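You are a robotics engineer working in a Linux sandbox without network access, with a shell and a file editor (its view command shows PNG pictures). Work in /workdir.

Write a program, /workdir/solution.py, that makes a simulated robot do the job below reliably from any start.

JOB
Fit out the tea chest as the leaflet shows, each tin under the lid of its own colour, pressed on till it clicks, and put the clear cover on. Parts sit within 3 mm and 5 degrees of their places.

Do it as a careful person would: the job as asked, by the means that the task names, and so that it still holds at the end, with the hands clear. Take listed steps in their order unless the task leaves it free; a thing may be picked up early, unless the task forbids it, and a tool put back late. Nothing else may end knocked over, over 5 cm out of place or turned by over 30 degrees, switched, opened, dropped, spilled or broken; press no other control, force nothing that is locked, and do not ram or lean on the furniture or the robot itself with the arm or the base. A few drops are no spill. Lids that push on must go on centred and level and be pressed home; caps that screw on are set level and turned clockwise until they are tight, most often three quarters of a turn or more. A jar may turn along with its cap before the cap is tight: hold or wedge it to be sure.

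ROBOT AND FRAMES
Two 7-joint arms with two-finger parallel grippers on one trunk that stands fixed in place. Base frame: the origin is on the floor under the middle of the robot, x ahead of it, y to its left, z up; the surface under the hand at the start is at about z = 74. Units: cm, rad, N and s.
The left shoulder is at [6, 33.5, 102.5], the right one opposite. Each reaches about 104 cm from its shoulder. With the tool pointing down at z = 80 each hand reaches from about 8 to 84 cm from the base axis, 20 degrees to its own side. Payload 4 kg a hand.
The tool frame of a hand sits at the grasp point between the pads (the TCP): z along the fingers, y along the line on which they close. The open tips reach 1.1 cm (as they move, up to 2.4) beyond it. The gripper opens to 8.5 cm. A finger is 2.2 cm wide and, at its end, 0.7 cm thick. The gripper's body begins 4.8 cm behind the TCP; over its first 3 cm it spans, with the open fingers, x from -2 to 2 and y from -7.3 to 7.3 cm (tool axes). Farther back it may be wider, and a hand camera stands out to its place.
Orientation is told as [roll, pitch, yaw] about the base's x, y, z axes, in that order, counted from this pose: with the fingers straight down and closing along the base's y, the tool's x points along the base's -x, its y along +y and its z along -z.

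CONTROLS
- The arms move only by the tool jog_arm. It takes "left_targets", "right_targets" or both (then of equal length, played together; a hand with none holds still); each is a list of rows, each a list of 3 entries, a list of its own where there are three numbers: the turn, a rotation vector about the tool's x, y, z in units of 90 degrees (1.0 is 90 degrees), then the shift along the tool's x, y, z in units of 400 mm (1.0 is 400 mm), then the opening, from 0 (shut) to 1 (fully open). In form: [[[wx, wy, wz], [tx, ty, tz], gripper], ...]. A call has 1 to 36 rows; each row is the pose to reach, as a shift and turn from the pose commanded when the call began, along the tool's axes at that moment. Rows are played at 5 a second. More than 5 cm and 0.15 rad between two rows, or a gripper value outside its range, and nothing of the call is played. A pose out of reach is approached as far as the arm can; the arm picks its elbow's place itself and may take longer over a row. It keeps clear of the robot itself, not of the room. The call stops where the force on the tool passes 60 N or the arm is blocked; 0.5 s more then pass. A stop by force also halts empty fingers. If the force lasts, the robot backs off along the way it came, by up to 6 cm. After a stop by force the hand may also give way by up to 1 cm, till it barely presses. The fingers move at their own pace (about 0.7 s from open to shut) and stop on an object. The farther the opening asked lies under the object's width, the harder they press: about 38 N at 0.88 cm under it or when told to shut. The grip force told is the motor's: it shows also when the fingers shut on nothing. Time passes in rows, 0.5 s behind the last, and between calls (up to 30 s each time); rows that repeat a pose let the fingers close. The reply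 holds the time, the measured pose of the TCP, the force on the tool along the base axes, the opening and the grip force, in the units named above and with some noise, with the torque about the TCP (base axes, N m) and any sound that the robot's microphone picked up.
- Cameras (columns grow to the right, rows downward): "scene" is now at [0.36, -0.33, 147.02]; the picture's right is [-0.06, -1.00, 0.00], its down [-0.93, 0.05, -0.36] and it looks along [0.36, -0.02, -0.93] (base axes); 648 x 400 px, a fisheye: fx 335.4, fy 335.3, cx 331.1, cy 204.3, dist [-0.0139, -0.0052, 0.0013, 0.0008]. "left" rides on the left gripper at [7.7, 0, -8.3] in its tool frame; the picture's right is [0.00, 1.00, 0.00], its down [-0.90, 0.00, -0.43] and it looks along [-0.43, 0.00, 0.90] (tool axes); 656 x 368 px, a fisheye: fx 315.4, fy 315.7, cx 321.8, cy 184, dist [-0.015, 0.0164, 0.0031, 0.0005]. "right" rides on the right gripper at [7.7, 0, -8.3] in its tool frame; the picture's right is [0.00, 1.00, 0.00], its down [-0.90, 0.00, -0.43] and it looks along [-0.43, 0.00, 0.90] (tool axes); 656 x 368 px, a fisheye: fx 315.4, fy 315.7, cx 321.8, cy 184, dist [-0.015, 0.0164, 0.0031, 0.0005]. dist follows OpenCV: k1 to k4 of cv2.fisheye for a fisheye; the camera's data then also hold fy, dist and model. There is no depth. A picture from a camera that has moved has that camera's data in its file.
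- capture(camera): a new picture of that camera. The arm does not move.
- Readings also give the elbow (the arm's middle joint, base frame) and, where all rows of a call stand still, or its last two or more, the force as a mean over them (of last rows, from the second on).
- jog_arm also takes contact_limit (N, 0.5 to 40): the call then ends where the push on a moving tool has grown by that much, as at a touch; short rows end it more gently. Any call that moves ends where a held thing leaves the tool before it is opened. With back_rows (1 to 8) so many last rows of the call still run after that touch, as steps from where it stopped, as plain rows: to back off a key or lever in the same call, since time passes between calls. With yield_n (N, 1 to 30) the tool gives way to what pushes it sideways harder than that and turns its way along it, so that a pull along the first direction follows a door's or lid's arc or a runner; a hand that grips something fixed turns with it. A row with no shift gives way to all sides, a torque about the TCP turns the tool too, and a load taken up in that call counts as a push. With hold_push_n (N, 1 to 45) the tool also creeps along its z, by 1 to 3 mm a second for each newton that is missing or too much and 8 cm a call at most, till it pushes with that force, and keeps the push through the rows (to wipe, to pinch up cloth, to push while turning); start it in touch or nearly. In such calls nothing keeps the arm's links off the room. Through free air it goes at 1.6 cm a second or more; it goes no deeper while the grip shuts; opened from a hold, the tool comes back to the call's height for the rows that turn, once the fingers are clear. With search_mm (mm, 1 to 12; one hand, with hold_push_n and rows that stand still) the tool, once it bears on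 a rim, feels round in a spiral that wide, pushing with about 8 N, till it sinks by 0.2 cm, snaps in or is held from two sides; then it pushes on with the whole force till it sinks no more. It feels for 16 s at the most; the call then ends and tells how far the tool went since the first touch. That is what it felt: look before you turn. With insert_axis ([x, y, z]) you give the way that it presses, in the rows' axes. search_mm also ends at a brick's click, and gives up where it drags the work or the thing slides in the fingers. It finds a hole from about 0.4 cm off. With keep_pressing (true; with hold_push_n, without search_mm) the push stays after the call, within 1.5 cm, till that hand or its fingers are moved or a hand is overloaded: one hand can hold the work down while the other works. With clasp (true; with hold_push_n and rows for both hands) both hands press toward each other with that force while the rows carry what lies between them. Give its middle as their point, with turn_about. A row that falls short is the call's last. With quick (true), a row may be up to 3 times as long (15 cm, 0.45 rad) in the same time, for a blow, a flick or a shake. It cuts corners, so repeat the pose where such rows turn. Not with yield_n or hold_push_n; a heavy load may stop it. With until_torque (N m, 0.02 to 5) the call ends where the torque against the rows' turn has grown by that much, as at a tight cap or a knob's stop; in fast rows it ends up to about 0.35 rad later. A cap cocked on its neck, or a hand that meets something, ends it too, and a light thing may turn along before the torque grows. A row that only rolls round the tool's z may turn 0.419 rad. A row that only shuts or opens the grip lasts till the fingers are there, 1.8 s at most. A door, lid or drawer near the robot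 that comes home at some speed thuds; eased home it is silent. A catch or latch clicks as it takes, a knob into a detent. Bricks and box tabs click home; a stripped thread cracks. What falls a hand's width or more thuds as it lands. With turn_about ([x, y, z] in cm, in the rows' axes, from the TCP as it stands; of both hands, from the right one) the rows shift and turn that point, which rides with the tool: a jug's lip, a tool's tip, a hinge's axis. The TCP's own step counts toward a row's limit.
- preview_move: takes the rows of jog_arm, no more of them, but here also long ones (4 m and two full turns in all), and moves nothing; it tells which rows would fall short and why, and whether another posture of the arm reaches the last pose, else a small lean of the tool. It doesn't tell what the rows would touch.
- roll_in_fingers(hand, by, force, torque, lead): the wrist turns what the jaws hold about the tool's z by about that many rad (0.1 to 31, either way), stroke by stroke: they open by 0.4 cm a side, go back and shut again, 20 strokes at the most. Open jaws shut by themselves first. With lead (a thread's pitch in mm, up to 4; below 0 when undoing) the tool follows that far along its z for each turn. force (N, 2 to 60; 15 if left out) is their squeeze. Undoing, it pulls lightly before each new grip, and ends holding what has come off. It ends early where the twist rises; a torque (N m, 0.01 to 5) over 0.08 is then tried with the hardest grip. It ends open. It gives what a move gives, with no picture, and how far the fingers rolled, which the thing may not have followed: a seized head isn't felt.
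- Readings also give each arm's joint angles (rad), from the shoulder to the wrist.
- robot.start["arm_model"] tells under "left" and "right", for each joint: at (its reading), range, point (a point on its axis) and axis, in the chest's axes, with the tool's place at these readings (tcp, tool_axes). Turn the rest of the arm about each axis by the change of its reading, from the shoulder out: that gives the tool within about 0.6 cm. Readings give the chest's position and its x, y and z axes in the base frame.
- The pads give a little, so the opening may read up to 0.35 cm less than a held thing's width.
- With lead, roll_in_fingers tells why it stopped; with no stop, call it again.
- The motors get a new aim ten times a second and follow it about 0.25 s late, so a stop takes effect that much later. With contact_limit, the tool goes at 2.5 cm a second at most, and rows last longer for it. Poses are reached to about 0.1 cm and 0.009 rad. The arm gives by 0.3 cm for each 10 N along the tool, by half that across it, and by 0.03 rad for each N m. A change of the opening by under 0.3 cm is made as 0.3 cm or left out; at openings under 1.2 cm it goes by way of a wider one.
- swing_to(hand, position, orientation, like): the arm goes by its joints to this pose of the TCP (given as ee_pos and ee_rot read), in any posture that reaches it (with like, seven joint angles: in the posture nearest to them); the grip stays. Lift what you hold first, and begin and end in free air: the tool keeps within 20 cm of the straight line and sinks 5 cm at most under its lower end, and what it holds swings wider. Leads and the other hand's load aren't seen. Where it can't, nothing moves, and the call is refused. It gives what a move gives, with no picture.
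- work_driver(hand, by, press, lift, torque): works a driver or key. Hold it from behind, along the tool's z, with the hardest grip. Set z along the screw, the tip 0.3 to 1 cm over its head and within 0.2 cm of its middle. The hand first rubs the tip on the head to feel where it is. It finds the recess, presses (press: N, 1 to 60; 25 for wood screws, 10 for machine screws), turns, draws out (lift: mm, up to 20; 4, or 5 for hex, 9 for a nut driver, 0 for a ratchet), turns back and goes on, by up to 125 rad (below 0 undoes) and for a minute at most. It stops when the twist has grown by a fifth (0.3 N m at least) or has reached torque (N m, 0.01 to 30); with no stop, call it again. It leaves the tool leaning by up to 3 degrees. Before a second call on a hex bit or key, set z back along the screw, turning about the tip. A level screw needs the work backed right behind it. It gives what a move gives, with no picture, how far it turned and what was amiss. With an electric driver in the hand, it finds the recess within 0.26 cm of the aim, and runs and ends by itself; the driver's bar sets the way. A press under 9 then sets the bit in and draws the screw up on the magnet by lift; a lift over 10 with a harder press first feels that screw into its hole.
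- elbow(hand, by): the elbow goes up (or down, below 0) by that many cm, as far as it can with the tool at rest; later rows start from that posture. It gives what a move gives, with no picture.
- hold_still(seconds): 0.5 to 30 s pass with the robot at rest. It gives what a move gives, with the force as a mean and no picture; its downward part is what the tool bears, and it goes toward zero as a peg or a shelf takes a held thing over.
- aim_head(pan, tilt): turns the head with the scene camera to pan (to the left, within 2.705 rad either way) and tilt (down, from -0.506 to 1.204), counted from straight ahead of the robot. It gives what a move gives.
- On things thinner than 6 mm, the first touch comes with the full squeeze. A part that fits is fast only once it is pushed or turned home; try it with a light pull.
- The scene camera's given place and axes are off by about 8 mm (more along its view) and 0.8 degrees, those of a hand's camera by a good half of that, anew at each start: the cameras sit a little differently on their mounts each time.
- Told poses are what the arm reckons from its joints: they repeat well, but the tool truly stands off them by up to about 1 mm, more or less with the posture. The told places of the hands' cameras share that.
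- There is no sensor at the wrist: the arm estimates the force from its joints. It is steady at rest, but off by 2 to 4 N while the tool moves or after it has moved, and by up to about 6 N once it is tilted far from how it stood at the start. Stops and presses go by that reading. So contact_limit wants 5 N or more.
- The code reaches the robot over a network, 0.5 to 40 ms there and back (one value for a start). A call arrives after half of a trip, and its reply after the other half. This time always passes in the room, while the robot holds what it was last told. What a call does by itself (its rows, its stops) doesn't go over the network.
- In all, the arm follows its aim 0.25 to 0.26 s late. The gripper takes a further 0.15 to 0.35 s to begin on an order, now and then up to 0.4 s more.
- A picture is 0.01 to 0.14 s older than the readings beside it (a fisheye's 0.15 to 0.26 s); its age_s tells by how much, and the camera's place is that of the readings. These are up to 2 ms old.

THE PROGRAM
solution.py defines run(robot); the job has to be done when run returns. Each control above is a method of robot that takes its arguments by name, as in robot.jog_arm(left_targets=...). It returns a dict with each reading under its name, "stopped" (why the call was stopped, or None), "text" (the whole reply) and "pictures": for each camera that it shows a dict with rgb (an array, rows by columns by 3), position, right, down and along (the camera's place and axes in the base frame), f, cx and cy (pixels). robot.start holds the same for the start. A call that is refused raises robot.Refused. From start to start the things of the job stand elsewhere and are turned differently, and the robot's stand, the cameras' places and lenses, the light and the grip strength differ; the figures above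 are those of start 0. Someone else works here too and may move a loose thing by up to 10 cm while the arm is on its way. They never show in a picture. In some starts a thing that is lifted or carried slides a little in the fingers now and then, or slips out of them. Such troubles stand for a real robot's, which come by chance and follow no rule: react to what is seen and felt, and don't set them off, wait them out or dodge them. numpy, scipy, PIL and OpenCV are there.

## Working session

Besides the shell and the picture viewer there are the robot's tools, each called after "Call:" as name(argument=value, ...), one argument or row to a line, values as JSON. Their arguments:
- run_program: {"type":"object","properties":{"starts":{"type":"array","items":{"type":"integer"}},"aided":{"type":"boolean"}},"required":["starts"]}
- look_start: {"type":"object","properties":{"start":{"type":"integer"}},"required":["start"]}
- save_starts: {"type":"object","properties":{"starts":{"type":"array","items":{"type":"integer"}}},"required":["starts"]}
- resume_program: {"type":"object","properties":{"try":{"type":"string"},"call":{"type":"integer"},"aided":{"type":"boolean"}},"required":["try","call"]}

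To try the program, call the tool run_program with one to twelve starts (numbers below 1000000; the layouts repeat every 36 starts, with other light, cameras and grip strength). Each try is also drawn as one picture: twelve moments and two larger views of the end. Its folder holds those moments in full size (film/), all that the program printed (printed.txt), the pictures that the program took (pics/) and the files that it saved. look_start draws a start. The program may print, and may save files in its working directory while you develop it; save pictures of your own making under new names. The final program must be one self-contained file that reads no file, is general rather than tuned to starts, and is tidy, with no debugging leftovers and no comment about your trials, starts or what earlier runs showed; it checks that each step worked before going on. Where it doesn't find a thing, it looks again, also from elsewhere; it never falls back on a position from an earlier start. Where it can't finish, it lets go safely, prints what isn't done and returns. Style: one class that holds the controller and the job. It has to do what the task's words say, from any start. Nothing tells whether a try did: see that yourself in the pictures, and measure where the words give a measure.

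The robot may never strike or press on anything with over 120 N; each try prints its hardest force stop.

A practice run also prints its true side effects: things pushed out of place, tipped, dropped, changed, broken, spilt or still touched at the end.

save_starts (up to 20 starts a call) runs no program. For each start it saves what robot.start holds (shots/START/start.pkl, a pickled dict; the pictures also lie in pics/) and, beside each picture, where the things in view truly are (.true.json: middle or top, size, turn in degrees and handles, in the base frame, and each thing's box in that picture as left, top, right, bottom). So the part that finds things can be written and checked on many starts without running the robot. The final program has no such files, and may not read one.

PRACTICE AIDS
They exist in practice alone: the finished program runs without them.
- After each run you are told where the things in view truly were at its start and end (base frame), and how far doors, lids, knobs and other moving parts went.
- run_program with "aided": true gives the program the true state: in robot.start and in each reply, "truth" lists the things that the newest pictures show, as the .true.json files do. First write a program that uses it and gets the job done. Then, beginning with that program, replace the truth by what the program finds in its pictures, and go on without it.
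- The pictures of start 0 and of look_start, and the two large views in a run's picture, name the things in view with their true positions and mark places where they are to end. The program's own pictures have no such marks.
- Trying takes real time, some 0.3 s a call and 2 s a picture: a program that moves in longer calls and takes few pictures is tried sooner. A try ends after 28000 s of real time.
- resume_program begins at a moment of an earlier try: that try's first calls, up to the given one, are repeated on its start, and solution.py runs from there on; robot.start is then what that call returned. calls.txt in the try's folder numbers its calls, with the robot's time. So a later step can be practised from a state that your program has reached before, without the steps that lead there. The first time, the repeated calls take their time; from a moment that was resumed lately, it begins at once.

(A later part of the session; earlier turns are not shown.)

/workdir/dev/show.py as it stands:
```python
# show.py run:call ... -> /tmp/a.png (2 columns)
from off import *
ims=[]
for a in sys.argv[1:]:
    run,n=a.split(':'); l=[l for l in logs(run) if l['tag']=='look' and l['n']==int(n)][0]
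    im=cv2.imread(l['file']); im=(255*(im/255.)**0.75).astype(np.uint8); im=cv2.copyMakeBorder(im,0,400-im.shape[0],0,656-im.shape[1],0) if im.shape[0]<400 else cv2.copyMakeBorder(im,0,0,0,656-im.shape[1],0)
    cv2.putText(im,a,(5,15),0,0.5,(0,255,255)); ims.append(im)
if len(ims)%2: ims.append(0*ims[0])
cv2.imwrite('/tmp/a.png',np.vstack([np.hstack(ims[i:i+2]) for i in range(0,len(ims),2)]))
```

```bash
cd /workdir && dev/sum.sh 019_start1 019_start2 019_start4 019_start5 | cut -c1-900
```

```text
#### 019_start1
      [99] t199 line_up>travel 19  stopped in row 19 (left hand): the held thing left the tool
   LOST red tin call 100 at (36.06 -6.26 91.11 | -28.8 -0.2 179.9)
   FOUND red tin call 110 tilt 168 (37.74 -12.82 79.61 | 76.8 11.6 180.0) err[-0.08 -0.33 -0.23] truetilt 180
   FETCH right cost 11.5 w5.05 o7.4 g2.3 z[-0.12  0.05 -0.99] pass 1.8
   FOUND red tin call 136 tilt 0 (60.14 15.10 74.00 | -37.1 0.0 0.0) err[-0.06 -0.    0.  ]
   FOUND yellow tin call 180 tilt 0 (47.51 21.42 74.00 | -45.1 0.0 0.0) err[-0.09  0.02  0.  ]
   FOUND yellow tin call 192 tilt 0 (47.54 21.44 74.00 | -156.0 0.0 0.0) err[-0.06  0.04  0.  ]
   FOUND yellow tin call 204 tilt 0 (47.50 21.44 74.00 | 73.2 0.0 -0.0) err[-0.1   0.04  0.  ]
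   MISSED white tin call 247
   The tea chest is fitted out.
  short@28 L4 .05,-.05; short@44 L4 .02,-.00; short@60 L4 .09,-.05; long@76 L4 .08,-.10; red tin@92 L13 PD1 .09,+.12; green tin@152 L4 .06,+.09; yellow tin@168 L22 .04,+.11; blue tin@220 L4 .07,+.13; white tin@236 L8 .02,+.09; purple tin@265 L4 .13,+.10; red lid@281 L4 .16,+.05; green lid@303 L6 .17,+.03/.02,+.09; yellow lid@335 L4 .06,+.05; blue lid@355 L4 .11,+.03; white lid@375 L4 .10,+.06; purple lid@395 L4 .03,+.06; scoop@415 L4 .11,-.05; inspect@431 L4 .17,+.02/.03,+.04/.08,+.04/.12,-.02/.09,+.01/.05,+.04/.08,+.01; cover@439 L4 .17,-.05
#### 019_start2
      [422] t690 pick>move 3  stopped in row 3 (right hand): the held thing left the tool
   LOST cover call 423 at (79.38 -40.08 87.33 | -26.7 -5.7 -179.8)
   FOUND cover call 431 tilt 0 (79.59 -40.13 74.00 | 152.8 -0.0 0.0) err[-0.01 -0.03  0.  ] -0.2deg
   The tea chest is fitted out.
  short@27 L4 .06,-.02; short@43 L4 .08,-.01; short@59 L4 .05,-.09; long@75 L4 .05,-.10; red tin@91 L4 .07,+.02; green tin@107 L4 .07,-.02; yellow tin@123 L4 .11,-.01; blue tin@139 L4 .14,+.03; white tin@155 L4 .02,+.00; purple tin@172 L4 .16,-.01; red lid@189 L6 .30,-.02/.12,+.08; green lid@223 L6 .26,+.04/.07,+.08; yellow lid@256 L4 .06,-.00; blue lid@276 L6 .36,+.02/.02,+.07; white lid@309 L6 .31,+.10/.04,+.08; purple lid@343 L4 .09,+.06; scoop@364 L10 .20,+.02/.22,-.03/.22,+.01/.20,-.10; inspect@404 L4 .12,+.01/.09,+.03/.07,+.03/.03,+.03/.03,+.04/.10,+.04/.21,-.05; cover@412 L11 .07,-.10
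#### 019_start4
      [82] t158 line_up>travel 16  stopped in row 5 (left hand): the held thing left the tool
   LOST long divider call 83 at (77.40 19.85 90.45 | -90.6 0.1 -175.1)
   FOUND long divider call 91 tilt 147 (86.00 22.29 76.92 | -96.3 -0.0 146.8) err[-0.12 -0.01 -0.1 ] -0.3deg truetilt 149
   FETCH left cost 52.1 w0.5 o2.9 g1.8 z[-0.01 -0.62 -0.78] pass 1.4
      [93] t209 grab>travel 12  left hand out of reach, approached as far as the arm can: row 6 (row 6: joint 4 at its end (1 is at the shoul
   MISSED long divider call 93
   FOUND long divider call 101 tilt 147 (85.92 22.17 76.96 | -96.5 -0.1 147.2) err[-0.2  -0.13 -0.07] -0.5deg truetilt 149
   FETCH left cost 51.4 w0.5 o2.9 g1.8 z[-0.   -0.63 -0.78] pass 1.8
      [102] t257 grab>travel 13  left hand out of reach, approached as far as the arm can: row 7 (row 7: joint 4 at its end (1 is at the shoul
   MISSED long divider call 102
   FOUND long divider call 110 tilt 145 (86.03 22.21 76.87 | -96.5 0.0 145.2) err[-0.14 -0.08 -0.13] -0.5deg truetilt 149
   FETCH left cost 58.9 w0.5 o2.9 g1.8 z[-0.03 -0.62 -0.78] pass 1.4
      [111] t302 grab>travel 23  left hand out of reach, approached as far as the arm can: row 17 (row 17: joint 4 at its end (1 is at the sho
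   MISSED long divider call 111
   FOUND long divider call 119 tilt 147 (85.94 22.23 76.94 | -96.4 -0.0 147.3) err[-0.18 -0.06 -0.09] -0.4deg truetilt 149
   FETCH left cost 54.4 w0.5 o2.9 g1.8 z[-0.   -0.62 -0.78] pass 1.8
      [120] t346 grab>travel 13  left hand out of reach, approached as far as the arm can: row 7 (row 7: joint 4 at its end (1 is at the shoul
   MISSED long divider call 120
   FOUND long divider call 128 tilt 148 (85.95 22.22 76.97 | -96.4 -0.1 147.5) err[-0.16 -0.08 -0.06] -0.4deg truetilt 149
   FETCH left cost 54.3 w0.5 o2.9 g2.1 z[ 0.   -0.63 -0.78] pass 1.1
      [129] t391 grab>travel 23  left hand out of reach, approached as far as the arm can: row 17 (row 17: joint 4 at its end (1 is at the sho
   MISSED long divider call 129
   FOUND long divider call 137 tilt 147 (85.93 22.28 76.94 | -96.5 -0.0 147.4) err[-0.18 -0.02 -0.09] -0.5deg truetilt 149
   FETCH left cost 54.5 w0.5 o2.9 g1.9 z[ 0.04  0.44 -0.9 ] pass 1.7
      [138] t437 grab>travel 20  left hand out of reach, approached as far as the arm can: row 14 (row 14: joint 4 at its end (1 is at the sho
   MISSED long divider call 138
   FOUND long divider call 146 tilt 145 (86.02 22.22 76.90 | -96.4 -0.1 145.2) err[-0.14 -0.08 -0.1 ] -0.4deg truetilt 149
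   FETCH left cost 60.2 w0.5 o2.9 g2.1 z[-0.03 -0.62 -0.78] pass 1.7
      [148] t487 grab>travel 22  left hand out of reach, approached as far as the arm can: row 15 (row 15: joint 4 at its end (1 is at the sho
   MISSED long divider call 148
   FOUND long divider call 156 tilt 147 (85.93 22.24 76.95 | -96.4 -0.0 147.4) err[-0.18 -0.06 -0.08] -0.4deg truetilt 149
   FETCH left cost 56.6 w0.5 o2.9 g1.8 z[-0.   -0.62 -0.78] pass 1.4
      [157] t532 grab>travel 23  left hand out of reach, approached as far as the arm can: row 17 (row 17: joint 4 at its end (1 is at the sho
   MISSED long divider call 157
   FOUND long divider call 165 tilt 147 (85.98 22.35 76.94 | -96.3 0.0 147.3) err[-0.13  0.05 -0.09] -0.3deg truetilt 149
   FETCH left cost 57.4 w0.5 o2.9 g1.8 z[-0.   -0.62 -0.78] pass 1.8
      [166] t576 grab>travel 13  left hand out of reach, approached as far as the arm can: row 7 (row 7: joint 4 at its end (1 is at the shoul
   MISSED long divider call 166
   FOUND long divider call 174 tilt 147 (85.96 22.24 76.94 | -96.5 -0.1 146.9) err[-0.17 -0.05 -0.08] -0.5deg truetilt 149
   FETCH left cost 58.8 w0.5 o2.9 g2.1 z[-0.01 -0.62 -0.78] pass 1.1
      [175] t620 grab>travel 23  left hand out of reach, approached as far as the arm can: row 17 (row 17: joint 4 at its end (1 is at the sho
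   MISSED long divider call 175
   FOUND long divider call 183 tilt 147 (85.96 22.24 76.94 | -96.4 0.0 146.6) err[-0.17 -0.05 -0.08] -0.4deg truetilt 149
   FETCH left cost 59.7 w0.5 o2.9 g1.9 z[ 0.03  0.44 -0.9 ] pass 1.7
      [184] t667 grab>travel 20  left hand out of reach, approached as far as the arm can: row 14 (row 14: joint 4 at its end (1 is at the sho
   MISSED long divider call 184
   FOUND long divider call 192 tilt 146 (85.98 22.18 76.91 | -96.2 0.1 146.3) err[-0.15 -0.12 -0.11] -0.2deg truetilt 149
   FETCH left cost 60.0 w0.5 o2.9 g2.1 z[-0.01 -0.62 -0.78] pass 1.7
      [194] t718 grab>travel 21  left hand out of reach, approached as far as the arm can: row 15 (row 15: joint 4 at its end (1 is at the sho
   MISSED long divider call 194
   FOUND long divider call 202 tilt 147 (85.97 22.31 76.93 | -96.4 0.0 146.7) err[-0.16  0.02 -0.09] -0.4deg truetilt 149
   FETCH left cost 61.0 w0.5 o2.9 g0.9 z[-0.01 -0.62 -0.78] pass 0.9
      [203] t763 grab>travel 24  left hand out of reach, approached as far as the arm can: row 17 (row 17: joint 4 at its end (1 is at the sho
   MISSED long divider call 203
   FOUND long divider call 211 tilt 146 (85.96 22.17 76.91 | -96.4 0.1 146.1) err[-0.18 -0.12 -0.1 ] -0.4deg truetilt 149
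   FETCH left cost 62.3 w0.5 o2.9 g0.9 z[-0.02 -0.62 -0.78] pass 1.4
      [212] t807 grab>travel 14  left hand out of reach, approached as far as the arm can: row 7 (row 7: joint 4 at its end (1 is at the shoul
   MISSED long divider call 212
   FOUND long divider call 220 tilt 146 (85.99 22.20 76.92 | -96.6 -0.2 145.9) err[-0.16 -0.09 -0.09] -0.6deg truetilt 149
   FETCH left cost 63.6 w0.5 o2.9 g1.8 z[-0.02 -0.62 -0.78] pass 1.4
      [221] t851 grab>travel 23  left hand out of reach, approached as far as the arm can: row 17 (row 17: joint 4 at its end (1 is at the sho
   MISSED long divider call 221
   Stopped: the long divider could not be put in its place
   Not done: long divider, red tin, green tin, yellow tin, blue tin, white tin, purple tin, red lid, green lid, yellow lid, blue lid,
  short@27 L4 .02,-.06; short@43 L4 .10,-.03; short@59 L4 .05,-.03; long@75 L61 
#### 019_start5
      [66] t132 holds>move 2  stopped in row 1 (left hand): the held thing left the tool
   LOST short divider call 66 at (71.93 32.09 83.26 | 90.1 -0.3 -179.8)
   FOUND short divider call 74 tilt 4 (71.66 32.02 76.01 | 89.9 0.3 3.7) err[-0.13  0.03  0.2 ] -0.1deg
   FETCH left cost 4.3 w0.5 o1.7 g0.0 z[-0.07 -0.   -1.  ]
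   FOUND short divider call 91 tilt 0 (35.75 -27.16 74.00 | -75.0 -0.0 -0.0) err[ 0.05 -0.06  0.  ] -0.0deg
      [131] t285 line_up>travel 19  stopped in row 5 (left hand): the held thing left the tool
   LOST red tin call 132 at (62.35 45.58 92.32 | -15.2 0.3 -179.8)
   FOUND red tin call 148 tilt 90 (62.77 55.00 76.58 | 0.0 90.0 -86.8) err[-0.08  0.1  -0.02] truetilt 90
   FETCH left cost 1.1 w5.05 o7.4 g0.0 z[-0.03 -0.5  -0.87]
   FOUND red tin call 167 tilt 0 (57.05 44.98 74.00 | 99.0 0.0 0.0) err[ 0.05 -0.02  0.  ]
   MISSED blue lid call 371
   scoop (call 459) :: grip scoop False change (0.00 0.00 0.00 | 0.0 0.0 0.0)
   scoop (call 459) :: grip scoop False change (0.00 0.00 0.00 | 0.0 0.0 0.0)
   scoop (call 459) :: grip scoop False change (0.00 0.00 0.00 | -0.0 0.0 0.0)
   Stopped: the scoop is not to be found
   Not done: scoop, cover
  short@27 L4 .11,-.08; short@43 L4 .11,-.08; short@59 L13 PD1 .10,-.12; long@107 L4 .08,+.02; red tin@124 L17 PD1 .07,+.08; green tin@183 L4 .12,+.07; yellow tin@199 L4 .12,+.09; blue tin@215 L4 .06,+.10; white tin@231 L4 .15,+.08; purple tin@247 L6 .18,+.07/.06,+.06; red lid@275 L4 .12,-.02; green lid@296 L6 .32,+.06/.11,+.06; yellow lid@329 L6 .26,+.05/.08,+.06; blue lid@363 L8 .31,+.03/.07,+.04; white lid@406 L6 .36,-.05/.15,+.08; purple lid@439 L4 .13,+.04; scoop@459 L55 None/None/None/None
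```

```bash
cd /workdir && awk '/=== scoop/,0' runs/019_start5/log.txt | cut -c1-200 | head -90
```

```text
=== scoop (call 459)
    plan scoop right cost 6.2 pick (69.26 -1.27 77.15 | -114.0 0.0 0.0)
  [460] t833 approach>travel 8  R [69.18 -1.25 83.68] [0.002, -0.003, -1.989] F[0.1, -0.4, -0.1] w8.51 g0.0
  [461] look right (approach)
    search scoop 0.87 (70.92 2.92 74.00 | 63.9 0.0 0.0) err[0.12 0.62 0.  ] -0.1deg
    fit scoop 0.67 (70.85 2.37 74.00 | 64.1 0.0 0.0) err[0.05 0.07 0.  ] 0.1deg
    fit scoop 0.75 (70.86 2.37 74.00 | 64.1 0.0 0.0) err[0.06 0.07 0.  ] 0.1deg
    plan scoop right cost 6.4 pick (69.20 -1.05 77.15 | -115.9 0.0 0.0)
  [462] t836 grab>travel 7  R [69.18 -1.   79.81] [-0.002, 0.005, -2.02] F[-1.0, -0.6, 0.0] w2.97 g0.1
  [463] t837 grab>move 6 {'contact_limit': 10} R [69.24 -1.01 77.21] [0.002, -0.004, -2.028] F[0.2, -0.3, 0.6] w2.97 g0.0
  [464] t839 grab>set_opening 2  R [69.23 -1.02 77.1 ] [0.002, -0.004, -2.028] F[0.6, -0.1, 0.8] w1.21 g26.3
  [465] t840 pick>move 3  R [69.27 -1.07 79.15] [0.002, -0.004, -2.028] F[0.5, -0.9, -2.2] w1.21 g26.5
  [466] t844 line_up>travel 18  R [55.01 -8.16 86.17] [-0.007, -0.291, -3.136] F[-0.1, 0.2, 1.2] w1.21 g26.2
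  [467] look right (line_up)
    fit scoop 0.15 (57.75 -8.06 81.86 | 0.3 16.7 0.4) err[0.26 0.14 2.01] 0.3deg truetilt 35
    fit scoop 0.35 (57.71 -8.06 81.12 | 0.3 17.5 0.4) err[0.24 0.13 1.27] 0.3deg truetilt 35
    fit scoop 0.34 (57.72 -8.10 80.74 | 0.3 17.0 0.4) err[0.24 0.1  0.9 ] 0.3deg truetilt 35
    grip scoop False change (0.00 0.00 0.00 | 0.0 0.0 0.0)
    fit chest 0.98 (57.50 2.07 74.00 | -89.9 0.0 0.0) err[-0.    0.07  0.  ] 0.1deg
    fit chest 0.98 (57.50 2.07 74.00 | -89.9 0.0 0.0) err[-0.    0.07  0.  ] 0.1deg
  [468] t846 line_up>travel 5  R [54.98 -8.01 87.57] [0.003, -0.292, -3.138] F[-1.3, -0.4, -0.1] w1.21 g26.1
  [469] look right (line_up)
    fit scoop 0.19 (57.70 -7.93 83.10 | 0.2 17.1 -0.2) err[0.22 0.18 1.85] 0.2deg truetilt 36
    fit scoop 0.23 (57.70 -7.96 82.67 | 0.2 17.1 -0.2) err[0.22 0.15 1.43] 0.2deg truetilt 36
    fit scoop 0.34 (57.70 -8.02 82.16 | 0.2 16.8 -0.2) err[0.22 0.08 0.91] 0.2deg truetilt 36
    grip scoop False change (0.00 0.00 0.00 | 0.0 0.0 0.0)
    fit chest 0.96 (57.51 2.07 74.00 | -89.8 0.0 0.0) err[0.01 0.07 0.  ] 0.2deg
    fit chest 0.97 (57.51 2.07 74.00 | -89.8 0.0 0.0) err[0.01 0.07 0.  ] 0.2deg
  [470] t847 line_up>travel 4  R [55.05 -8.11 89.21] [0.001, -0.288, -3.14] F[0.7, -0.4, 1.7] w1.21 g26.3
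  [471] look right (line_up)
    fit scoop 0.12 (57.81 -8.07 85.53 | 0.1 16.1 -0.1) err[0.21 0.13 2.58] 0.1deg truetilt 35
    fit scoop 0.35 (57.77 -8.06 84.22 | 0.1 17.2 -0.1) err[0.19 0.15 1.27] 0.1deg truetilt 35
    fit scoop 0.41 (57.77 -8.08 83.78 | 0.1 16.9 -0.1) err[0.19 0.12 0.84] 0.1deg truetilt 35
    grip scoop False change (0.00 0.00 0.00 | -0.0 0.0 0.0)
    fit chest 0.98 (57.53 2.06 74.00 | -89.9 0.0 0.0) err[0.03 0.06 0.  ] 0.1deg
    fit chest 0.94 (57.53 2.07 74.00 | -89.9 0.0 0.0) err[0.03 0.07 0.  ] 0.1deg
  [472] t849 lower>move 6  R [54.95 -8.08 84.28] [0.001, -0.288, -3.14] F[-0.6, 0.1, -0.7] w1.21 g26.1
  [473] t852 place>lower 11 {'contact_limit': 8} R [54.88 -8.03 80.24] [0.001, -0.288, -3.138] F[-4.4, -1.0, 3.6] w1.21 g26.5
  [474] t854 release>set_opening 2  R [54.88 -8.05 80.22] [0.001, -0.288, -3.138] F[-0.3, -0.4, 1.6] w1.61 g0.0
  [475] t855 release>move 3  R [55.08 -8.08 83.71] [0.0, -0.286, -3.138] F[1.0, -1.0, -0.3] w1.61 g0.0
  [476] t857 look_at>travel 8  R [55.45 -3.47 85.63] [-0.004, 0.293, -3.141] F[-0.6, -0.6, -0.4] w8.51 g0.1
  [477] look right (look_at)
  [478] t859 look_at>travel 6  R [ 55.36 -13.49  85.53] [0.0, 0.302, -3.14] F[0.1, -0.1, -0.6] w8.51 g0.1
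  [479] look right (look_at)
    fit chest 0.58 (57.54 2.09 74.00 | -90.0 0.0 0.0) err[0.04 0.09 0.  ] 0.0deg shift (0.00 0.00 0.00 | 0.0 0.0 0.0)
    fit chest 0.53 (57.55 2.08 74.00 | -90.0 0.0 0.0) err[0.05 0.08 0.  ] 0.0deg shift (0.00 0.00 0.00 | 0.0 0.0 0.0)
    fit scoop 0.00 (57.76 -8.04 74.83 | -0.8 0.0 0.0) err[-0.64  0.06  0.13] -0.8deg shift (0.00 0.00 0.00 | 0.0 0.0 0.0)
    fit scoop 0.12 (57.91 -8.01 74.80 | -0.1 0.0 0.0) err[-0.49  0.09  0.1 ] -0.1deg shift (0.00 0.00 0.00 | 0.0 0.0 0.0)
    offset scoop None (10.15 0.00 0.75 | 90.0 0.0 0.0)
  [480] t861 look_at>travel 6  R [55.57 -3.43 86.58] [0.003, 0.3, -3.14] F[1.1, -0.3, -0.2] w8.51 g0.1
  [481] look right (look_at)
  [482] t862 look_at>travel 6  R [ 55.6  -13.47  86.59] [0.003, 0.3, -3.14] F[0.9, 1.1, -0.7] w8.51 g0.0
  [483] look right (look_at)
    fit chest 0.45 (57.56 2.08 74.00 | -89.9 0.0 0.0) err[0.06 0.08 0.  ] 0.1deg shift (0.00 0.00 0.00 | 0.0 0.0 0.0)
    fit chest 0.47 (57.56 2.08 74.00 | -89.9 0.0 0.0) err[0.06 0.08 0.  ] 0.1deg shift (0.00 0.00 0.00 | 0.0 0.0 0.0)
  [484] t865 look_at>travel 9  R [56.68  1.74 95.76] [-0.005, 0.3, 3.14] F[0.4, 0.0, -0.6] w8.51 g0.0
  [485] look right (look_at)
    search chest 0.79 (57.00 2.05 74.00 | 90.0 0.0 0.0) err[-0.5   0.05  0.  ] 0.0deg
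    fit chest 0.95 (57.55 2.08 74.00 | -90.0 0.0 0.0) err[0.05 0.08 0.  ] 0.0deg
    fit chest 0.99 (57.55 2.08 74.00 | -90.0 0.0 0.0) err[0.05 0.08 0.  ] 0.0deg
    fit chest 0.94 (57.55 2.08 74.00 | 90.0 0.0 0.0) err[0.05 0.08 0.  ] 0.0deg
    fit chest 0.99 (57.55 2.08 74.00 | 90.0 0.0 0.0) err[0.05 0.08 0.  ] 0.0deg
  [486] t868 look_at>travel 6  R [55.67 -3.46 87.65] [0.003, 0.302, -3.14] F[2.0, 0.2, -0.8] w8.51 g0.0
  [487] look right (look_at)
  [488] t870 look_at>travel 6  R [ 55.67 -13.42  87.61] [0.003, 0.302, -3.14] F[0.9, 0.8, -1.3] w8.51 g0.1
  [489] look right (look_at)
    fit chest 0.71 (57.54 2.08 74.00 | -89.9 0.0 0.0) err[0.04 0.08 0.  ] 0.1deg shift (0.00 0.00 0.00 | 0.0 0.0 0.0)
    fit chest 0.68 (57.54 2.08 74.00 | -89.9 0.0 0.0) err[0.04 0.08 0.  ] 0.1deg shift (0.00 0.00 0.00 | 0.0 0.0 0.0)
    fit scoop 0.08 (57.99 -8.03 74.74 | -0.6 0.0 0.0) err[-0.41  0.07  0.04] -0.6deg shift (0.00 0.00 0.00 | 0.0 0.0 0.0)
    fit scoop 0.31 (58.08 -8.02 74.74 | -0.2 0.0 0.0) err[-0.32  0.08  0.04] -0.2deg shift (0.00 0.00 0.00 | 0.0 0.0 0.0)
    offset scoop None (10.15 0.00 0.75 | 90.0 0.0 0.0)
  [490] t872 look_at>travel 6  R [55.82 -3.44 88.54] [0.0, 0.293, -3.14] F[0.5, 0.1, -0.5] w8.51 g0.1
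  [491] look right (look_at)
  [492] t874 look_at>travel 6  R [ 55.84 -13.44  88.53] [-0.005, 0.302, -3.14] F[0.7, -0.3, -1.2] w8.51 g0.1
  [493] look right (look_at)
    fit chest 0.76 (57.55 2.08 74.00 | -89.9 0.0 0.0) err[0.05 0.08 0.  ] 0.1deg shift (0.00 0.00 0.00 | 0.0 0.0 0.0)
    fit chest 0.72 (57.55 2.08 74.00 | -89.9 0.0 0.0) err[0.05 0.08 0.  ] 0.1deg shift (0.00 0.00 0.00 | 0.0 0.0 0.0)
    fit scoop 0.04 (57.70 -8.04 74.84 | -0.7 0.0 0.0) err[-0.7   0.06  0.14] -0.7deg shift (0.00 0.00 0.00 | 0.0 0.0 0.0)
    fit scoop 0.08 (57.69 -8.01 74.82 | -0.1 0.0 0.0) err[-0.71  0.09  0.12] -0.1deg shift (0.00 0.00 0.00 | 0.0 0.0 0.0)
    offset scoop None (10.15 0.00 0.75 | 90.0 0.0 0.0)
  [494] t876 look_at>travel 6  R [56.03 -3.43 89.58] [0.0, 0.302, -3.14] F[-0.6, 1.0, -0.6] w8.51 g0.1
  [495] look right (look_at)
  [496] t877 look_at>travel 6  R [ 55.99 -13.48  89.52] [0.0, 0.302, -3.14] F[-0.2, 1.1, -0.3] w8.51 g0.1
  [497] look right (look_at)
    fit chest 0.93 (57.57 2.09 74.00 | -90.0 0.0 0.0) err[0.07 0.09 0.  ] -0.0deg shift (0.00 0.00 0.00 | 0.0 0.0 0.0)
    fit chest 0.92 (57.57 2.08 74.00 | -90.0 0.0 0.0) err[0.07 0.08 0.  ] 0.0deg shift (0.00 0.00 0.00 | 0.0 0.0 0.0)
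    fit scoop 0.27 (58.05 -8.04 74.83 | -0.7 0.0 0.0) err[-0.35  0.06  0.13] -0.7deg shift (0.00 0.00 0.00 | 0.0 0.0 0.0)
    fit scoop 0.27 (58.05 -8.02 74.80 | -0.4 0.0 0.0) err[-0.35  0.08  0.1 ] -0.4deg shift (0.00 0.00 0.00 | 0.0 0.0 0.0)
    offset scoop None (10.15 0.00 0.75 | 90.0 0.0 0.0)
  [498] t882 survey>travel 19  R [ 56.4  -10.42  89.29] [-0.001, 0.005, 1.255] F[-0.1, -0.7, -1.0] w8.51 g0.2
```

```bash
cd /workdir && awk '/=== scoop/,0' runs/019_start5/log.txt | grep "search_fallen" | cut -c1-200; cd dev; python3 show.py 019_start5:467 019_start5:477 019_start5:479 019_start5:499 019_start5:501 019_start5:503
```

```text
    search_fallen scoop 0.20 (62.84 -4.28 75.18 | -96.2 10.2 14.2) err[4.15 3.66 0.43] 83.8deg
    search_fallen scoop 0.13 (62.23 -8.88 78.64 | -7.1 49.6 -119.2) err[3.55 0.23 2.5 ] -7.1deg
    search_fallen scoop 0.19 (62.98 -4.25 75.17 | -103.1 9.4 3.5) err[4.48 3.69 0.46] 76.9deg
    search_fallen scoop 0.16 (61.99 -6.70 78.07 | -8.4 50.2 65.0) err[3.8  0.36 2.56] -8.4deg
    search_fallen scoop 0.18 (61.12 -4.44 74.74 | -67.8 0.5 14.8) err[2.46 3.54 0.01] -67.8deg
    search_fallen scoop 0.16 (59.26 -8.35 78.60 | 172.4 -49.6 33.7) err[1.63 0.26 3.39] -7.6deg
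    search_fallen scoop 0.19 (62.30 -4.37 76.55 | -94.4 -6.0 -174.2) err[ 4.01  3.61 -0.34] 85.6deg
    search_fallen scoop 0.15 (62.01 -8.09 79.12 | 174.2 -48.9 172.2) err[2.81 0.25 2.6 ] -5.8deg
    search_fallen scoop 0.16 (61.70 -4.22 76.09 | -101.9 -2.6 -89.8) err[4.38 3.65 0.29] 78.1deg
    search_fallen scoop 0.20 (61.88 -7.57 78.74 | 172.6 -49.2 -156.0) err[2.67 0.18 2.29] -7.4deg
```

View /tmp/a.png

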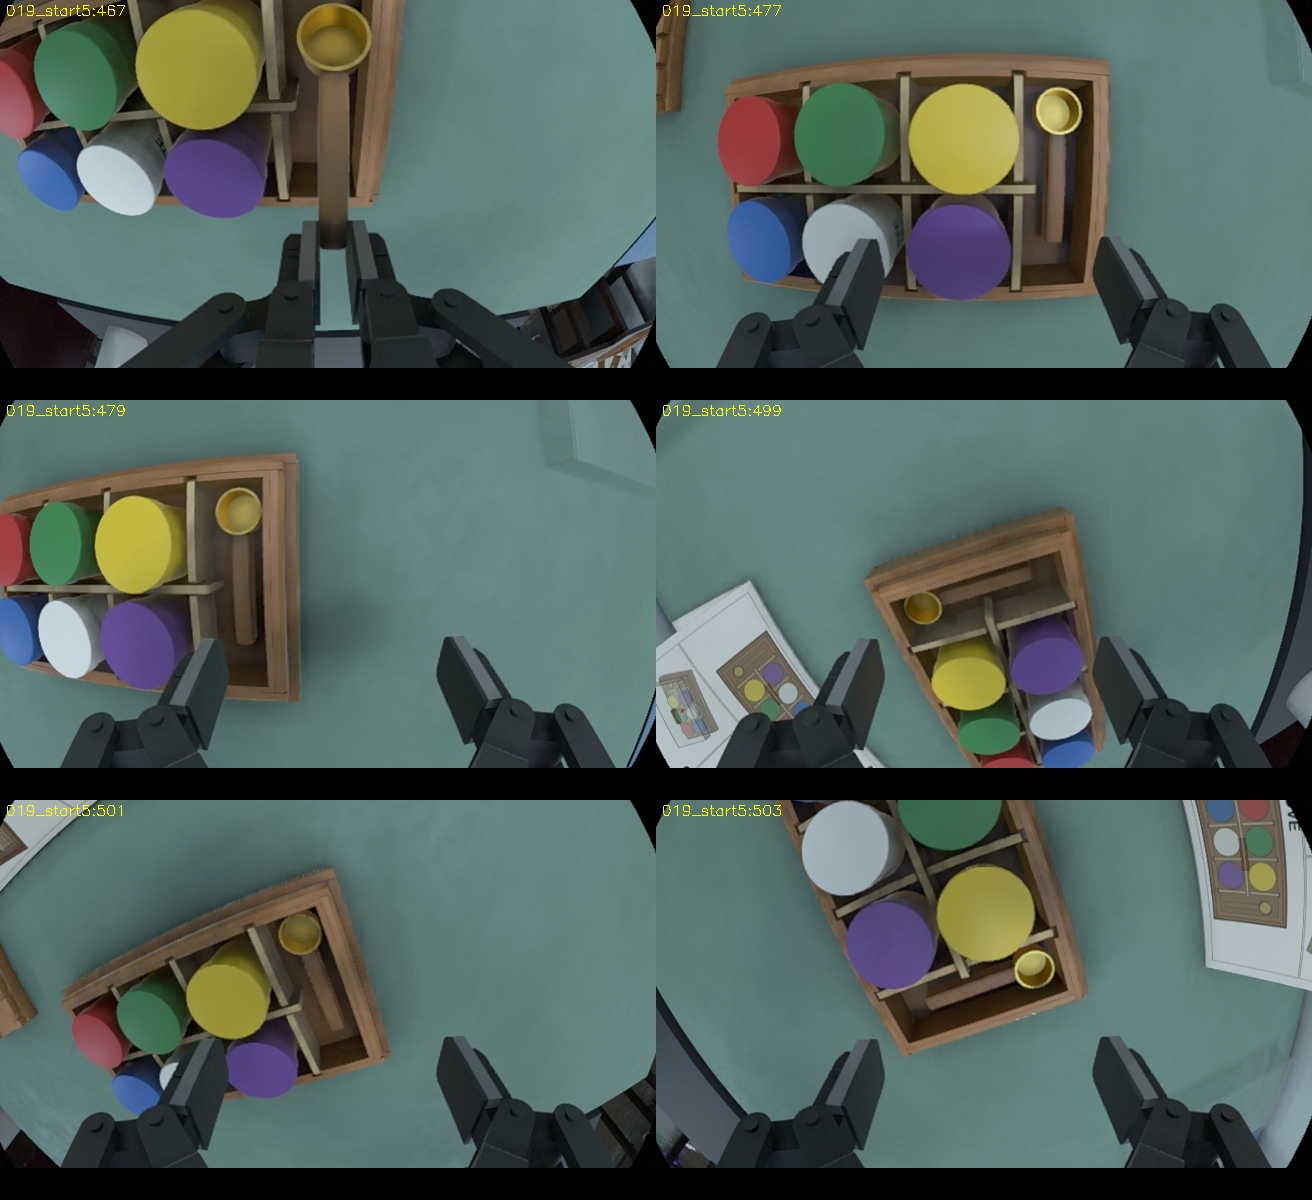

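```bash
cd /workdir && awk '/=== scoop/,/=== inspect/' runs/019_start2/log.txt | grep -v "fit chest\|look_at>travel\|\] look" | cut -c1-200 | head -34; echo; awk '/=== red lid/,/=== green lid/' runs/019_start2/log.txt | grep -v "look_at>travel\|\] look" | cut -c1-200 | tail -36
```

```text
=== scoop (call 364)
    plan scoop right cost 1.2 pick (63.48 -20.33 77.15 | -43.4 0.0 0.0)
  [365] t596 approach>travel 17  R [ 63.44 -20.3   83.59] [0.001, 0.0, -0.761] F[0.9, 0.6, -0.4] w8.53 g0.1
    search scoop 0.88 (61.72 -18.24 74.00 | 133.6 0.0 0.0) err[ 0.32 -0.14  0.  ] -3.4deg
    fit scoop 1.00 (61.32 -18.07 74.00 | 137.1 0.0 0.0) err[-0.08  0.03  0.  ] 0.1deg
    fit scoop 0.96 (61.33 -18.08 74.00 | 137.1 0.0 0.0) err[-0.07  0.02  0.  ] 0.1deg
    plan scoop right cost 1.0 pick (64.11 -20.67 77.15 | -42.9 0.0 0.0)
  [367] t599 grab>travel 7  R [ 64.08 -20.67  79.81] [0.003, -0.002, -0.747] F[0.2, 0.6, 0.5] w2.99 g0.1
  [368] t601 grab>move 6 {'contact_limit': 10} R [ 64.09 -20.69  77.1 ] [0.002, 0.0, -0.747] F[0.9, -0.6, 0.0] w2.99 g0.0
  [369] t602 grab>set_opening 2  R [ 64.13 -20.72  77.11] [-0.003, 0.005, -0.747] F[-0.5, -0.4, 0.6] w1.19 g29.2
  [370] t604 pick>move 3  R [ 64.13 -20.67  79.15] [-0.003, 0.005, -0.747] F[0.8, 0.4, -1.9] w1.19 g29.6
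  [371] t609 line_up>travel 27  R [53.9  -8.4  86.19] [0.005, -0.29, 3.124] F[0.2, -0.4, 1.0] w1.19 g28.5
    fit scoop 0.85 (56.59 -8.49 81.83 | -1.0 18.3 -0.3) err[ 0.14 -0.09  0.08] -0.0deg truetilt 21
    fit scoop 0.83 (56.62 -8.49 81.78 | -1.0 17.4 -0.3) err[ 0.14 -0.09  0.03] -0.0deg truetilt 21
    fit scoop 0.89 (56.62 -8.49 81.77 | -1.0 17.3 -0.3) err[ 0.15 -0.09  0.02] -0.0deg truetilt 21
    grip scoop True change (0.00 -0.00 0.00 | -0.0 0.0 -0.0)
  [373] t611 lower>move 3  R [53.98 -8.44 84.46] [-0.003, -0.257, 3.121] F[0.4, 1.5, 0.8] w1.19 g29.2
  [374] t613 place>lower 11 {'contact_limit': 8} R [53.86 -8.41 80.63] [-0.004, -0.256, 3.128] F[-2.0, -0.1, 4.3] w1.19 g28.9
  [375] t615 release>set_opening 2  R [53.87 -8.41 80.64] [-0.004, -0.256, 3.128] F[0.5, 0.4, 0.2] w1.58 g0.1
  [376] t617 release>move 3  R [53.93 -8.44 84.02] [-0.004, -0.262, 3.128] F[0.5, 1.4, -0.6] w1.58 g0.0
    fit scoop 0.96 (56.31 -8.46 74.77 | -0.8 0.0 0.0) err[ 0.01 -0.06  0.07] 0.2deg shift (0.00 0.00 0.00 | 0.0 0.0 0.0)
    fit scoop 0.94 (56.31 -8.46 74.77 | -0.9 0.0 0.0) err[ 0.01 -0.06  0.07] 0.1deg shift (0.00 0.00 0.00 | 0.0 0.0 0.0)
    offset scoop 0.20,+0.02 (10.13 -0.20 0.75 | 90.2 0.0 0.0)
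  [381] t625 slide>travel 19  R [56.02 -8.44 81.83] [0.0, -0.002, -1.583] F[0.9, 1.5, 1.2] w0.0 g27.7
  [382] t628 slide>move 9 {'contact_limit': 5} R [55.96 -8.47 78.87] [0.0, -0.002, -1.583] F[1.0, 1.0, 0.9] w0.0 g27.9  !! stopped in row 9 (right hand): touch
  [383] t630 adjust>slide 7 {'hold_push_n': 6} R [56.14 -8.42 78.89] [0.0, -0.002, -1.581] F[-2.2, 0.7, 6.4] w0.0 g23.8
  [384] t631 slide>move 4  R [56.17 -8.49 82.61] [0.0, -0.002, -1.59] F[1.2, 0.2, -1.7] w0.0 g27.0
    fit scoop 0.85 (56.30 -8.43 74.73 | -0.7 0.0 0.0) err[-0.   -0.03  0.03] 0.3deg shift (0.00 0.00 0.00 | 0.0 0.0 0.0)
    fit scoop 0.83 (56.30 -8.42 74.72 | -0.9 0.0 0.0) err[-0.   -0.02  0.02] 0.1deg shift (0.00 0.00 0.00 | 0.0 0.0 0.0)
    offset scoop 0.22,-0.03 (10.12 -0.22 0.75 | 90.2 0.0 0.0)
  [389] t637 slide>travel 8  R [56.02 -8.43 81.78] [0.0, 0.005, -1.586] F[0.3, 0.1, -0.1] w0.0 g27.0
  [390] t639 slide>move 9 {'contact_limit': 5} R [56.01 -8.48 78.88] [0.0, 0.003, -1.586] F[-0.7, -0.9, 0.7] w0.0 g24.4  !! stopped in row 9 (right hand): touch
  [391] t642 adjust>slide 8 {'hold_push_n': 6} R [56.15 -8.41 78.87] [0.0, 0.003, -1.586] F[-3.2, -1.1, 5.4] w0.0 g24.1
  [392] t643 slide>move 4  R [56.2  -8.47 82.64] [0.002, 0.005, -1.586] F[1.0, -0.7, 0.7] w0.0 g27.4

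    fit red lid 0.67 (57.92 8.38 83.54 | -136.5 0.3 0.2) err[ 0.02 -0.03 -0.01]
    fit red lid 0.67 (57.92 8.37 83.53 | -136.5 0.3 0.2) err[ 0.02 -0.03 -0.02]
    fit red lid 0.23 (57.90 8.40 82.32 | -136.5 -0.3 0.2) err[ 0.    0.   -1.23]
    grip red lid True change (0.00 0.00 0.00 | 0.0 0.0 -0.0)
    fit chest 0.96 (56.69 1.69 74.00 | -91.0 0.0 0.0) err[-0.01 -0.01  0.  ] -0.0deg
    fit chest 0.97 (56.69 1.69 74.00 | -91.0 0.0 0.0) err[-0.01 -0.01  0.  ] -0.0deg
    fit red tin 0.86 (60.15 10.53 74.75 | -136.0 0.0 0.0) err[0.05 0.03 0.05]
    fit red tin 0.86 (60.16 10.53 74.75 | -136.0 0.0 0.0) err[0.06 0.03 0.05]
  [199] t353 lower>move 5  R [60.13 10.46 82.76] [0.003, 0.0, -2.375] F[-0.1, 0.7, -0.5] w5.47 g28.7
  [200] t355 place>lower 5 {'contact_limit': 8} R [60.17 10.58 81.28] [-0.002, -0.004, -2.367] F[0.1, -0.6, 6.0] w5.47 g29.1
  [201] t357 place>press 8 {'hold_push_n': 20} R [60.28 10.68 81.23] [-0.002, 0.007, -2.368] F[-2.4, -3.4, 19.9] w5.47 g29.5
  [202] t359 place>press 8 {'hold_push_n': 30} R [60.42 10.8  80.19] [0.0, 0.014, -2.368] F[-5.5, -6.7, 29.7] w5.44 g28.2  !! heard: snap
  [203] t361 set_right>move 5  R [60.09 10.59 80.74] [-0.004, -0.007, -2.367] F[0.3, 0.0, 0.2] w5.44 g28.1
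  [204] t362 lower>move 2  R [60.17 10.5  81.86] [0.002, 0.0, -2.375] F[0.7, 0.5, -1.8] w5.44 g27.7
  [205] t363 set_right>lower 3 {'contact_limit': 8} R [60.12 10.51 80.78] [-0.004, -0.007, -2.375] F[0.7, 0.2, -0.5] w5.44 g28.1
  [206] t364 release>set_opening 2  R [60.12 10.51 80.8 ] [-0.003, -0.005, -2.375] F[0.6, 0.4, -0.1] w6.55 g0.1
  [207] t365 release>move 3  R [60.08 10.46 84.3 ] [-0.003, -0.005, -2.375] F[0.2, 0.4, 0.8] w6.55 g0.1
    fit chest 0.96 (56.71 1.67 74.00 | -91.1 0.0 0.0) err[ 0.01 -0.03  0.  ] -0.1deg shift (0.00 0.00 0.00 | 0.0 0.0 0.0)
    fit chest 0.96 (56.71 1.67 74.00 | -91.1 0.0 0.0) err[ 0.01 -0.03  0.  ] -0.1deg shift (0.00 0.00 0.00 | 0.0 0.0 0.0)
    fit red lid 0.71 (59.89 10.27 78.84 | -136.1 0.0 0.0) err[-0.01 -0.03 -0.11] shift (0.00 0.00 0.00 | 0.0 0.0 0.0)
    fit red lid 0.75 (59.89 10.27 78.83 | -136.1 0.0 0.0) err[-0.01 -0.03 -0.12] shift (0.00 0.00 0.00 | 0.0 0.0 0.0)
    offset red lid 0.30,-0.02 (-8.66 3.01 4.85 | -45.0 0.0 0.0)
  [212] t371 grab>travel 6  R [59.88 10.32 83.12] [0.0, -0.002, -2.377] F[0.2, 0.2, -0.4] w6.52 g0.0
  [213] t372 grab>move 5 {'contact_limit': 10} R [59.89 10.25 81.05] [0.0, -0.002, -2.377] F[0.1, 0.6, 0.4] w6.52 g0.0
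  [214] t374 grab>set_opening 2  R [59.89 10.26 81.05] [0.0, -0.002, -2.377] F[0.0, 0.9, 0.3] w5.44 g28.7
  [215] t375 set_right>move 2  R [59.9  10.22 81.77] [0.0, -0.002, -2.377] F[0.0, 0.2, -2.4] w5.44 g28.0
  [216] t376 lower>move 2  R [60.06 10.44 81.6 ] [0.0, -0.003, -2.377] F[0.9, 0.9, -0.3] w5.44 g28.8
  [217] t377 set_right>lower 3 {'contact_limit': 8} R [60.18 10.46 81.09] [0.0, 0.005, -2.37] F[-0.3, 0.0, 3.3] w5.44 g28.8
  [218] t378 release>set_opening 2  R [60.17 10.46 81.09] [0.0, 0.005, -2.37] F[-0.1, 0.5, -0.3] w6.48 g0.0
  [219] t380 release>move 3  R [60.21 10.51 84.28] [0.0, 0.007, -2.37] F[0.7, 1.0, -0.1] w6.48 g0.1
    fit chest 0.96 (56.70 1.68 74.00 | -91.1 0.0 0.0) err[-0.   -0.02  0.  ] -0.1deg shift (0.00 0.00 0.00 | 0.0 0.0 0.0)
    fit chest 0.96 (56.70 1.68 74.00 | -91.1 0.0 0.0) err[-0.   -0.02  0.  ] -0.1deg shift (0.00 0.00 0.00 | 0.0 0.0 0.0)
    fit red lid 0.70 (60.23 10.50 78.96 | -136.1 0.0 0.0) err[0.03 0.   0.01] shift (0.00 0.00 0.00 | 0.0 0.0 0.0)
    fit red lid 0.78 (60.23 10.51 78.93 | -136.1 0.0 0.0) err[ 0.03  0.01 -0.02] shift (0.00 0.00 0.00 | 0.0 0.0 0.0)
    offset red lid 0.12,+0.08 (-8.89 3.37 4.85 | -45.0 0.0 0.0)
=== green lid (call 223)
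```

```bash
cd /workdir && awk '/=== yellow tin/,/=== blue tin/' runs/019_start1/log.txt | grep -v "survey>travel" | cut -c1-170 | head -24;  awk '/=== cover/,0' runs/019_start2/log.txt | cut -c1-190 | head -24
```

```text
=== yellow tin (call 168)
    plan yellow tin left cost 0.5 pick (47.51 21.45 80.32 | 174.1 0.0 0.0)
  [169] t385 approach>travel 12  L [47.55 21.49 86.75] [0.003, 0.0, 3.037] F[-0.7, -2.0, 1.5] w8.53 g0.0
  [170] look left (approach)
    search yellow tin 0.77 (47.28 21.28 74.00 | -5.0 0.0 0.0) err[-0.32 -0.12  0.  ]
    fit yellow tin 0.95 (47.52 21.40 74.00 | -5.0 0.0 0.0) err[-0.08  0.    0.  ]
    fit yellow tin 0.50 (47.55 21.38 74.00 | -5.0 0.0 0.0) err[-0.05 -0.02  0.  ]
  [171] t387 look_at>travel 6  L [46.62 21.51 96.7 ] [-0.002, 0.299, 3.039] F[-1.2, -1.6, 1.2] w8.53 g0.2
  [172] look left (look_at)
    search yellow tin 0.49 (47.52 21.12 74.00 | -3.7 0.0 0.0) err[-0.08 -0.28  0.  ]
  [174] look left (survey)
  [176] look left (survey)
  [178] look left (survey)
  [180] look left (survey)
    search blue tin 0.57 (46.32 37.52 74.00 | -116.0 0.0 0.0) err[0.02 0.12 0.  ]
    fit blue tin 1.00 (46.34 37.41 74.00 | -116.0 0.0 0.0) err[0.04 0.01 0.  ]
    fit blue tin 1.00 (46.33 37.41 74.00 | -116.0 0.0 0.0) err[0.03 0.01 0.  ]
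    search_fallen yellow tin 0.45 (47.49 21.44 74.03 | -108.4 0.3 -0.6) err[-0.09  0.02  0.03]
   FOUND yellow tin call 180 tilt 0 (47.51 21.42 74.00 | -45.1 0.0 0.0) err[-0.09  0.02  0.  ]
    plan yellow tin left cost 0.7 pick (47.51 21.42 80.32 | 164.9 0.0 0.0)
  [181] t416 approach>travel 20  L [47.6  21.44 86.75] [0.002, -0.003, 2.883] F[0.5, -0.4, 1.7] w8.53 g0.0
  [182] look left (approach)
    search yellow tin 0.81 (47.32 21.40 74.00 | -14.8 0.0 0.0) err[-0.28 -0.    0.  ]
    fit yellow tin 1.00 (47.53 21.40 74.00 | -14.8 0.0 0.0) err[-0.07 -0.    0.  ]
=== cover (call 412)
    plan cover right cost 1.7 pick (78.10 -39.29 81.25 | 152.7 5.7 0.0)
  [413] t678 approach>travel 17  R [ 78.19 -39.37  87.76] [0.005, 0.097, 2.665] F[0.1, -0.5, -1.1] w8.53 g0.1
  [414] look right (approach)
    search cover 0.93 (79.04 -40.08 74.00 | -27.9 0.0 0.0) err[-0.56  0.02  0.  ] -0.9deg
    fit cover 0.50 (79.44 -40.08 74.00 | -27.1 0.0 0.0) err[-0.16  0.02  0.  ] -0.1deg
    fit cover 0.50 (79.42 -40.06 74.00 | -27.1 0.0 0.0) err[-0.18  0.04  0.  ] -0.1deg
  [415] t680 look_at>travel 6  R [ 77.83 -38.82  97.38] [0.0, 0.302, 2.665] F[1.0, 0.3, -1.3] w8.53 g0.1
  [416] look right (look_at)
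    search cover 0.88 (79.56 -40.20 74.00 | 152.5 0.0 0.0) err[-0.04 -0.1   0.  ] -0.5deg
    plan cover right cost 1.5 pick (79.34 -40.09 81.25 | 152.5 5.7 0.0)
  [417] t683 approach>travel 6  R [ 79.46 -40.18  89.23] [0.004, 0.098, 2.662] F[0.8, -0.4, -0.4] w8.53 g0.1
  [418] look right (approach)
    search cover 0.93 (79.56 -40.32 74.00 | -27.5 0.0 0.0) err[-0.04 -0.22  0.  ] -0.5deg
    fit cover 1.00 (79.61 -40.14 74.00 | -26.9 0.0 0.0) err[ 0.01 -0.04  0.  ] 0.1deg
    fit cover 1.00 (79.61 -40.14 74.00 | -26.9 0.0 0.0) err[ 0.01 -0.04  0.  ] 0.1deg
    plan cover right cost 1.5 pick (79.39 -40.03 81.25 | 153.1 5.7 0.0)
  [419] t686 grab>travel 6  R [ 79.42 -40.03  83.61] [-0.004, 0.101, 2.667] F[1.0, -0.7, 1.0] w3.46 g0.0
  [420] t688 grab>move 5 {'contact_limit': 10} R [ 79.38 -39.96  81.25] [-0.004, 0.1, 2.676] F[0.4, 0.2, 0.3] w3.46 g0.0
  [421] t689 grab>set_opening 2  R [ 79.39 -39.97  81.27] [-0.002, 0.101, 2.676] F[1.3, -0.9, 0.4] w1.4 g30.3
  [422] t690 pick>move 3  R [ 79.38 -39.96  83.27] [-0.004, 0.101, 2.676] F[1.2, -0.5, 0.3] w0.47 g0.0  !! stopped in row 3 (right hand): the held thing left the tool
  [423] t692 holds>move 2  R [ 79.38 -40.08  87.33] [-0.004, 0.1, 2.676] F[0.2, -0.7, -0.3] w0.47 g0.1
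LOST cover call 423 at (79.38 -40.08 87.33 | -26.7 -5.7 -179.8)
  [424] t697 survey>travel 19  R [ 76.35 -43.17  91.79] [-0.002, -0.15, 0.708] F[-0.4, 1.0, -0.3] w8.5 g0.2
```

```bash
cd /workdir/dev; python3 show.py 019_start4:85 019_start4:87 019_start4:89 019_start4:91 019_start1:170 019_start1:172
```

```text
(no output)
```

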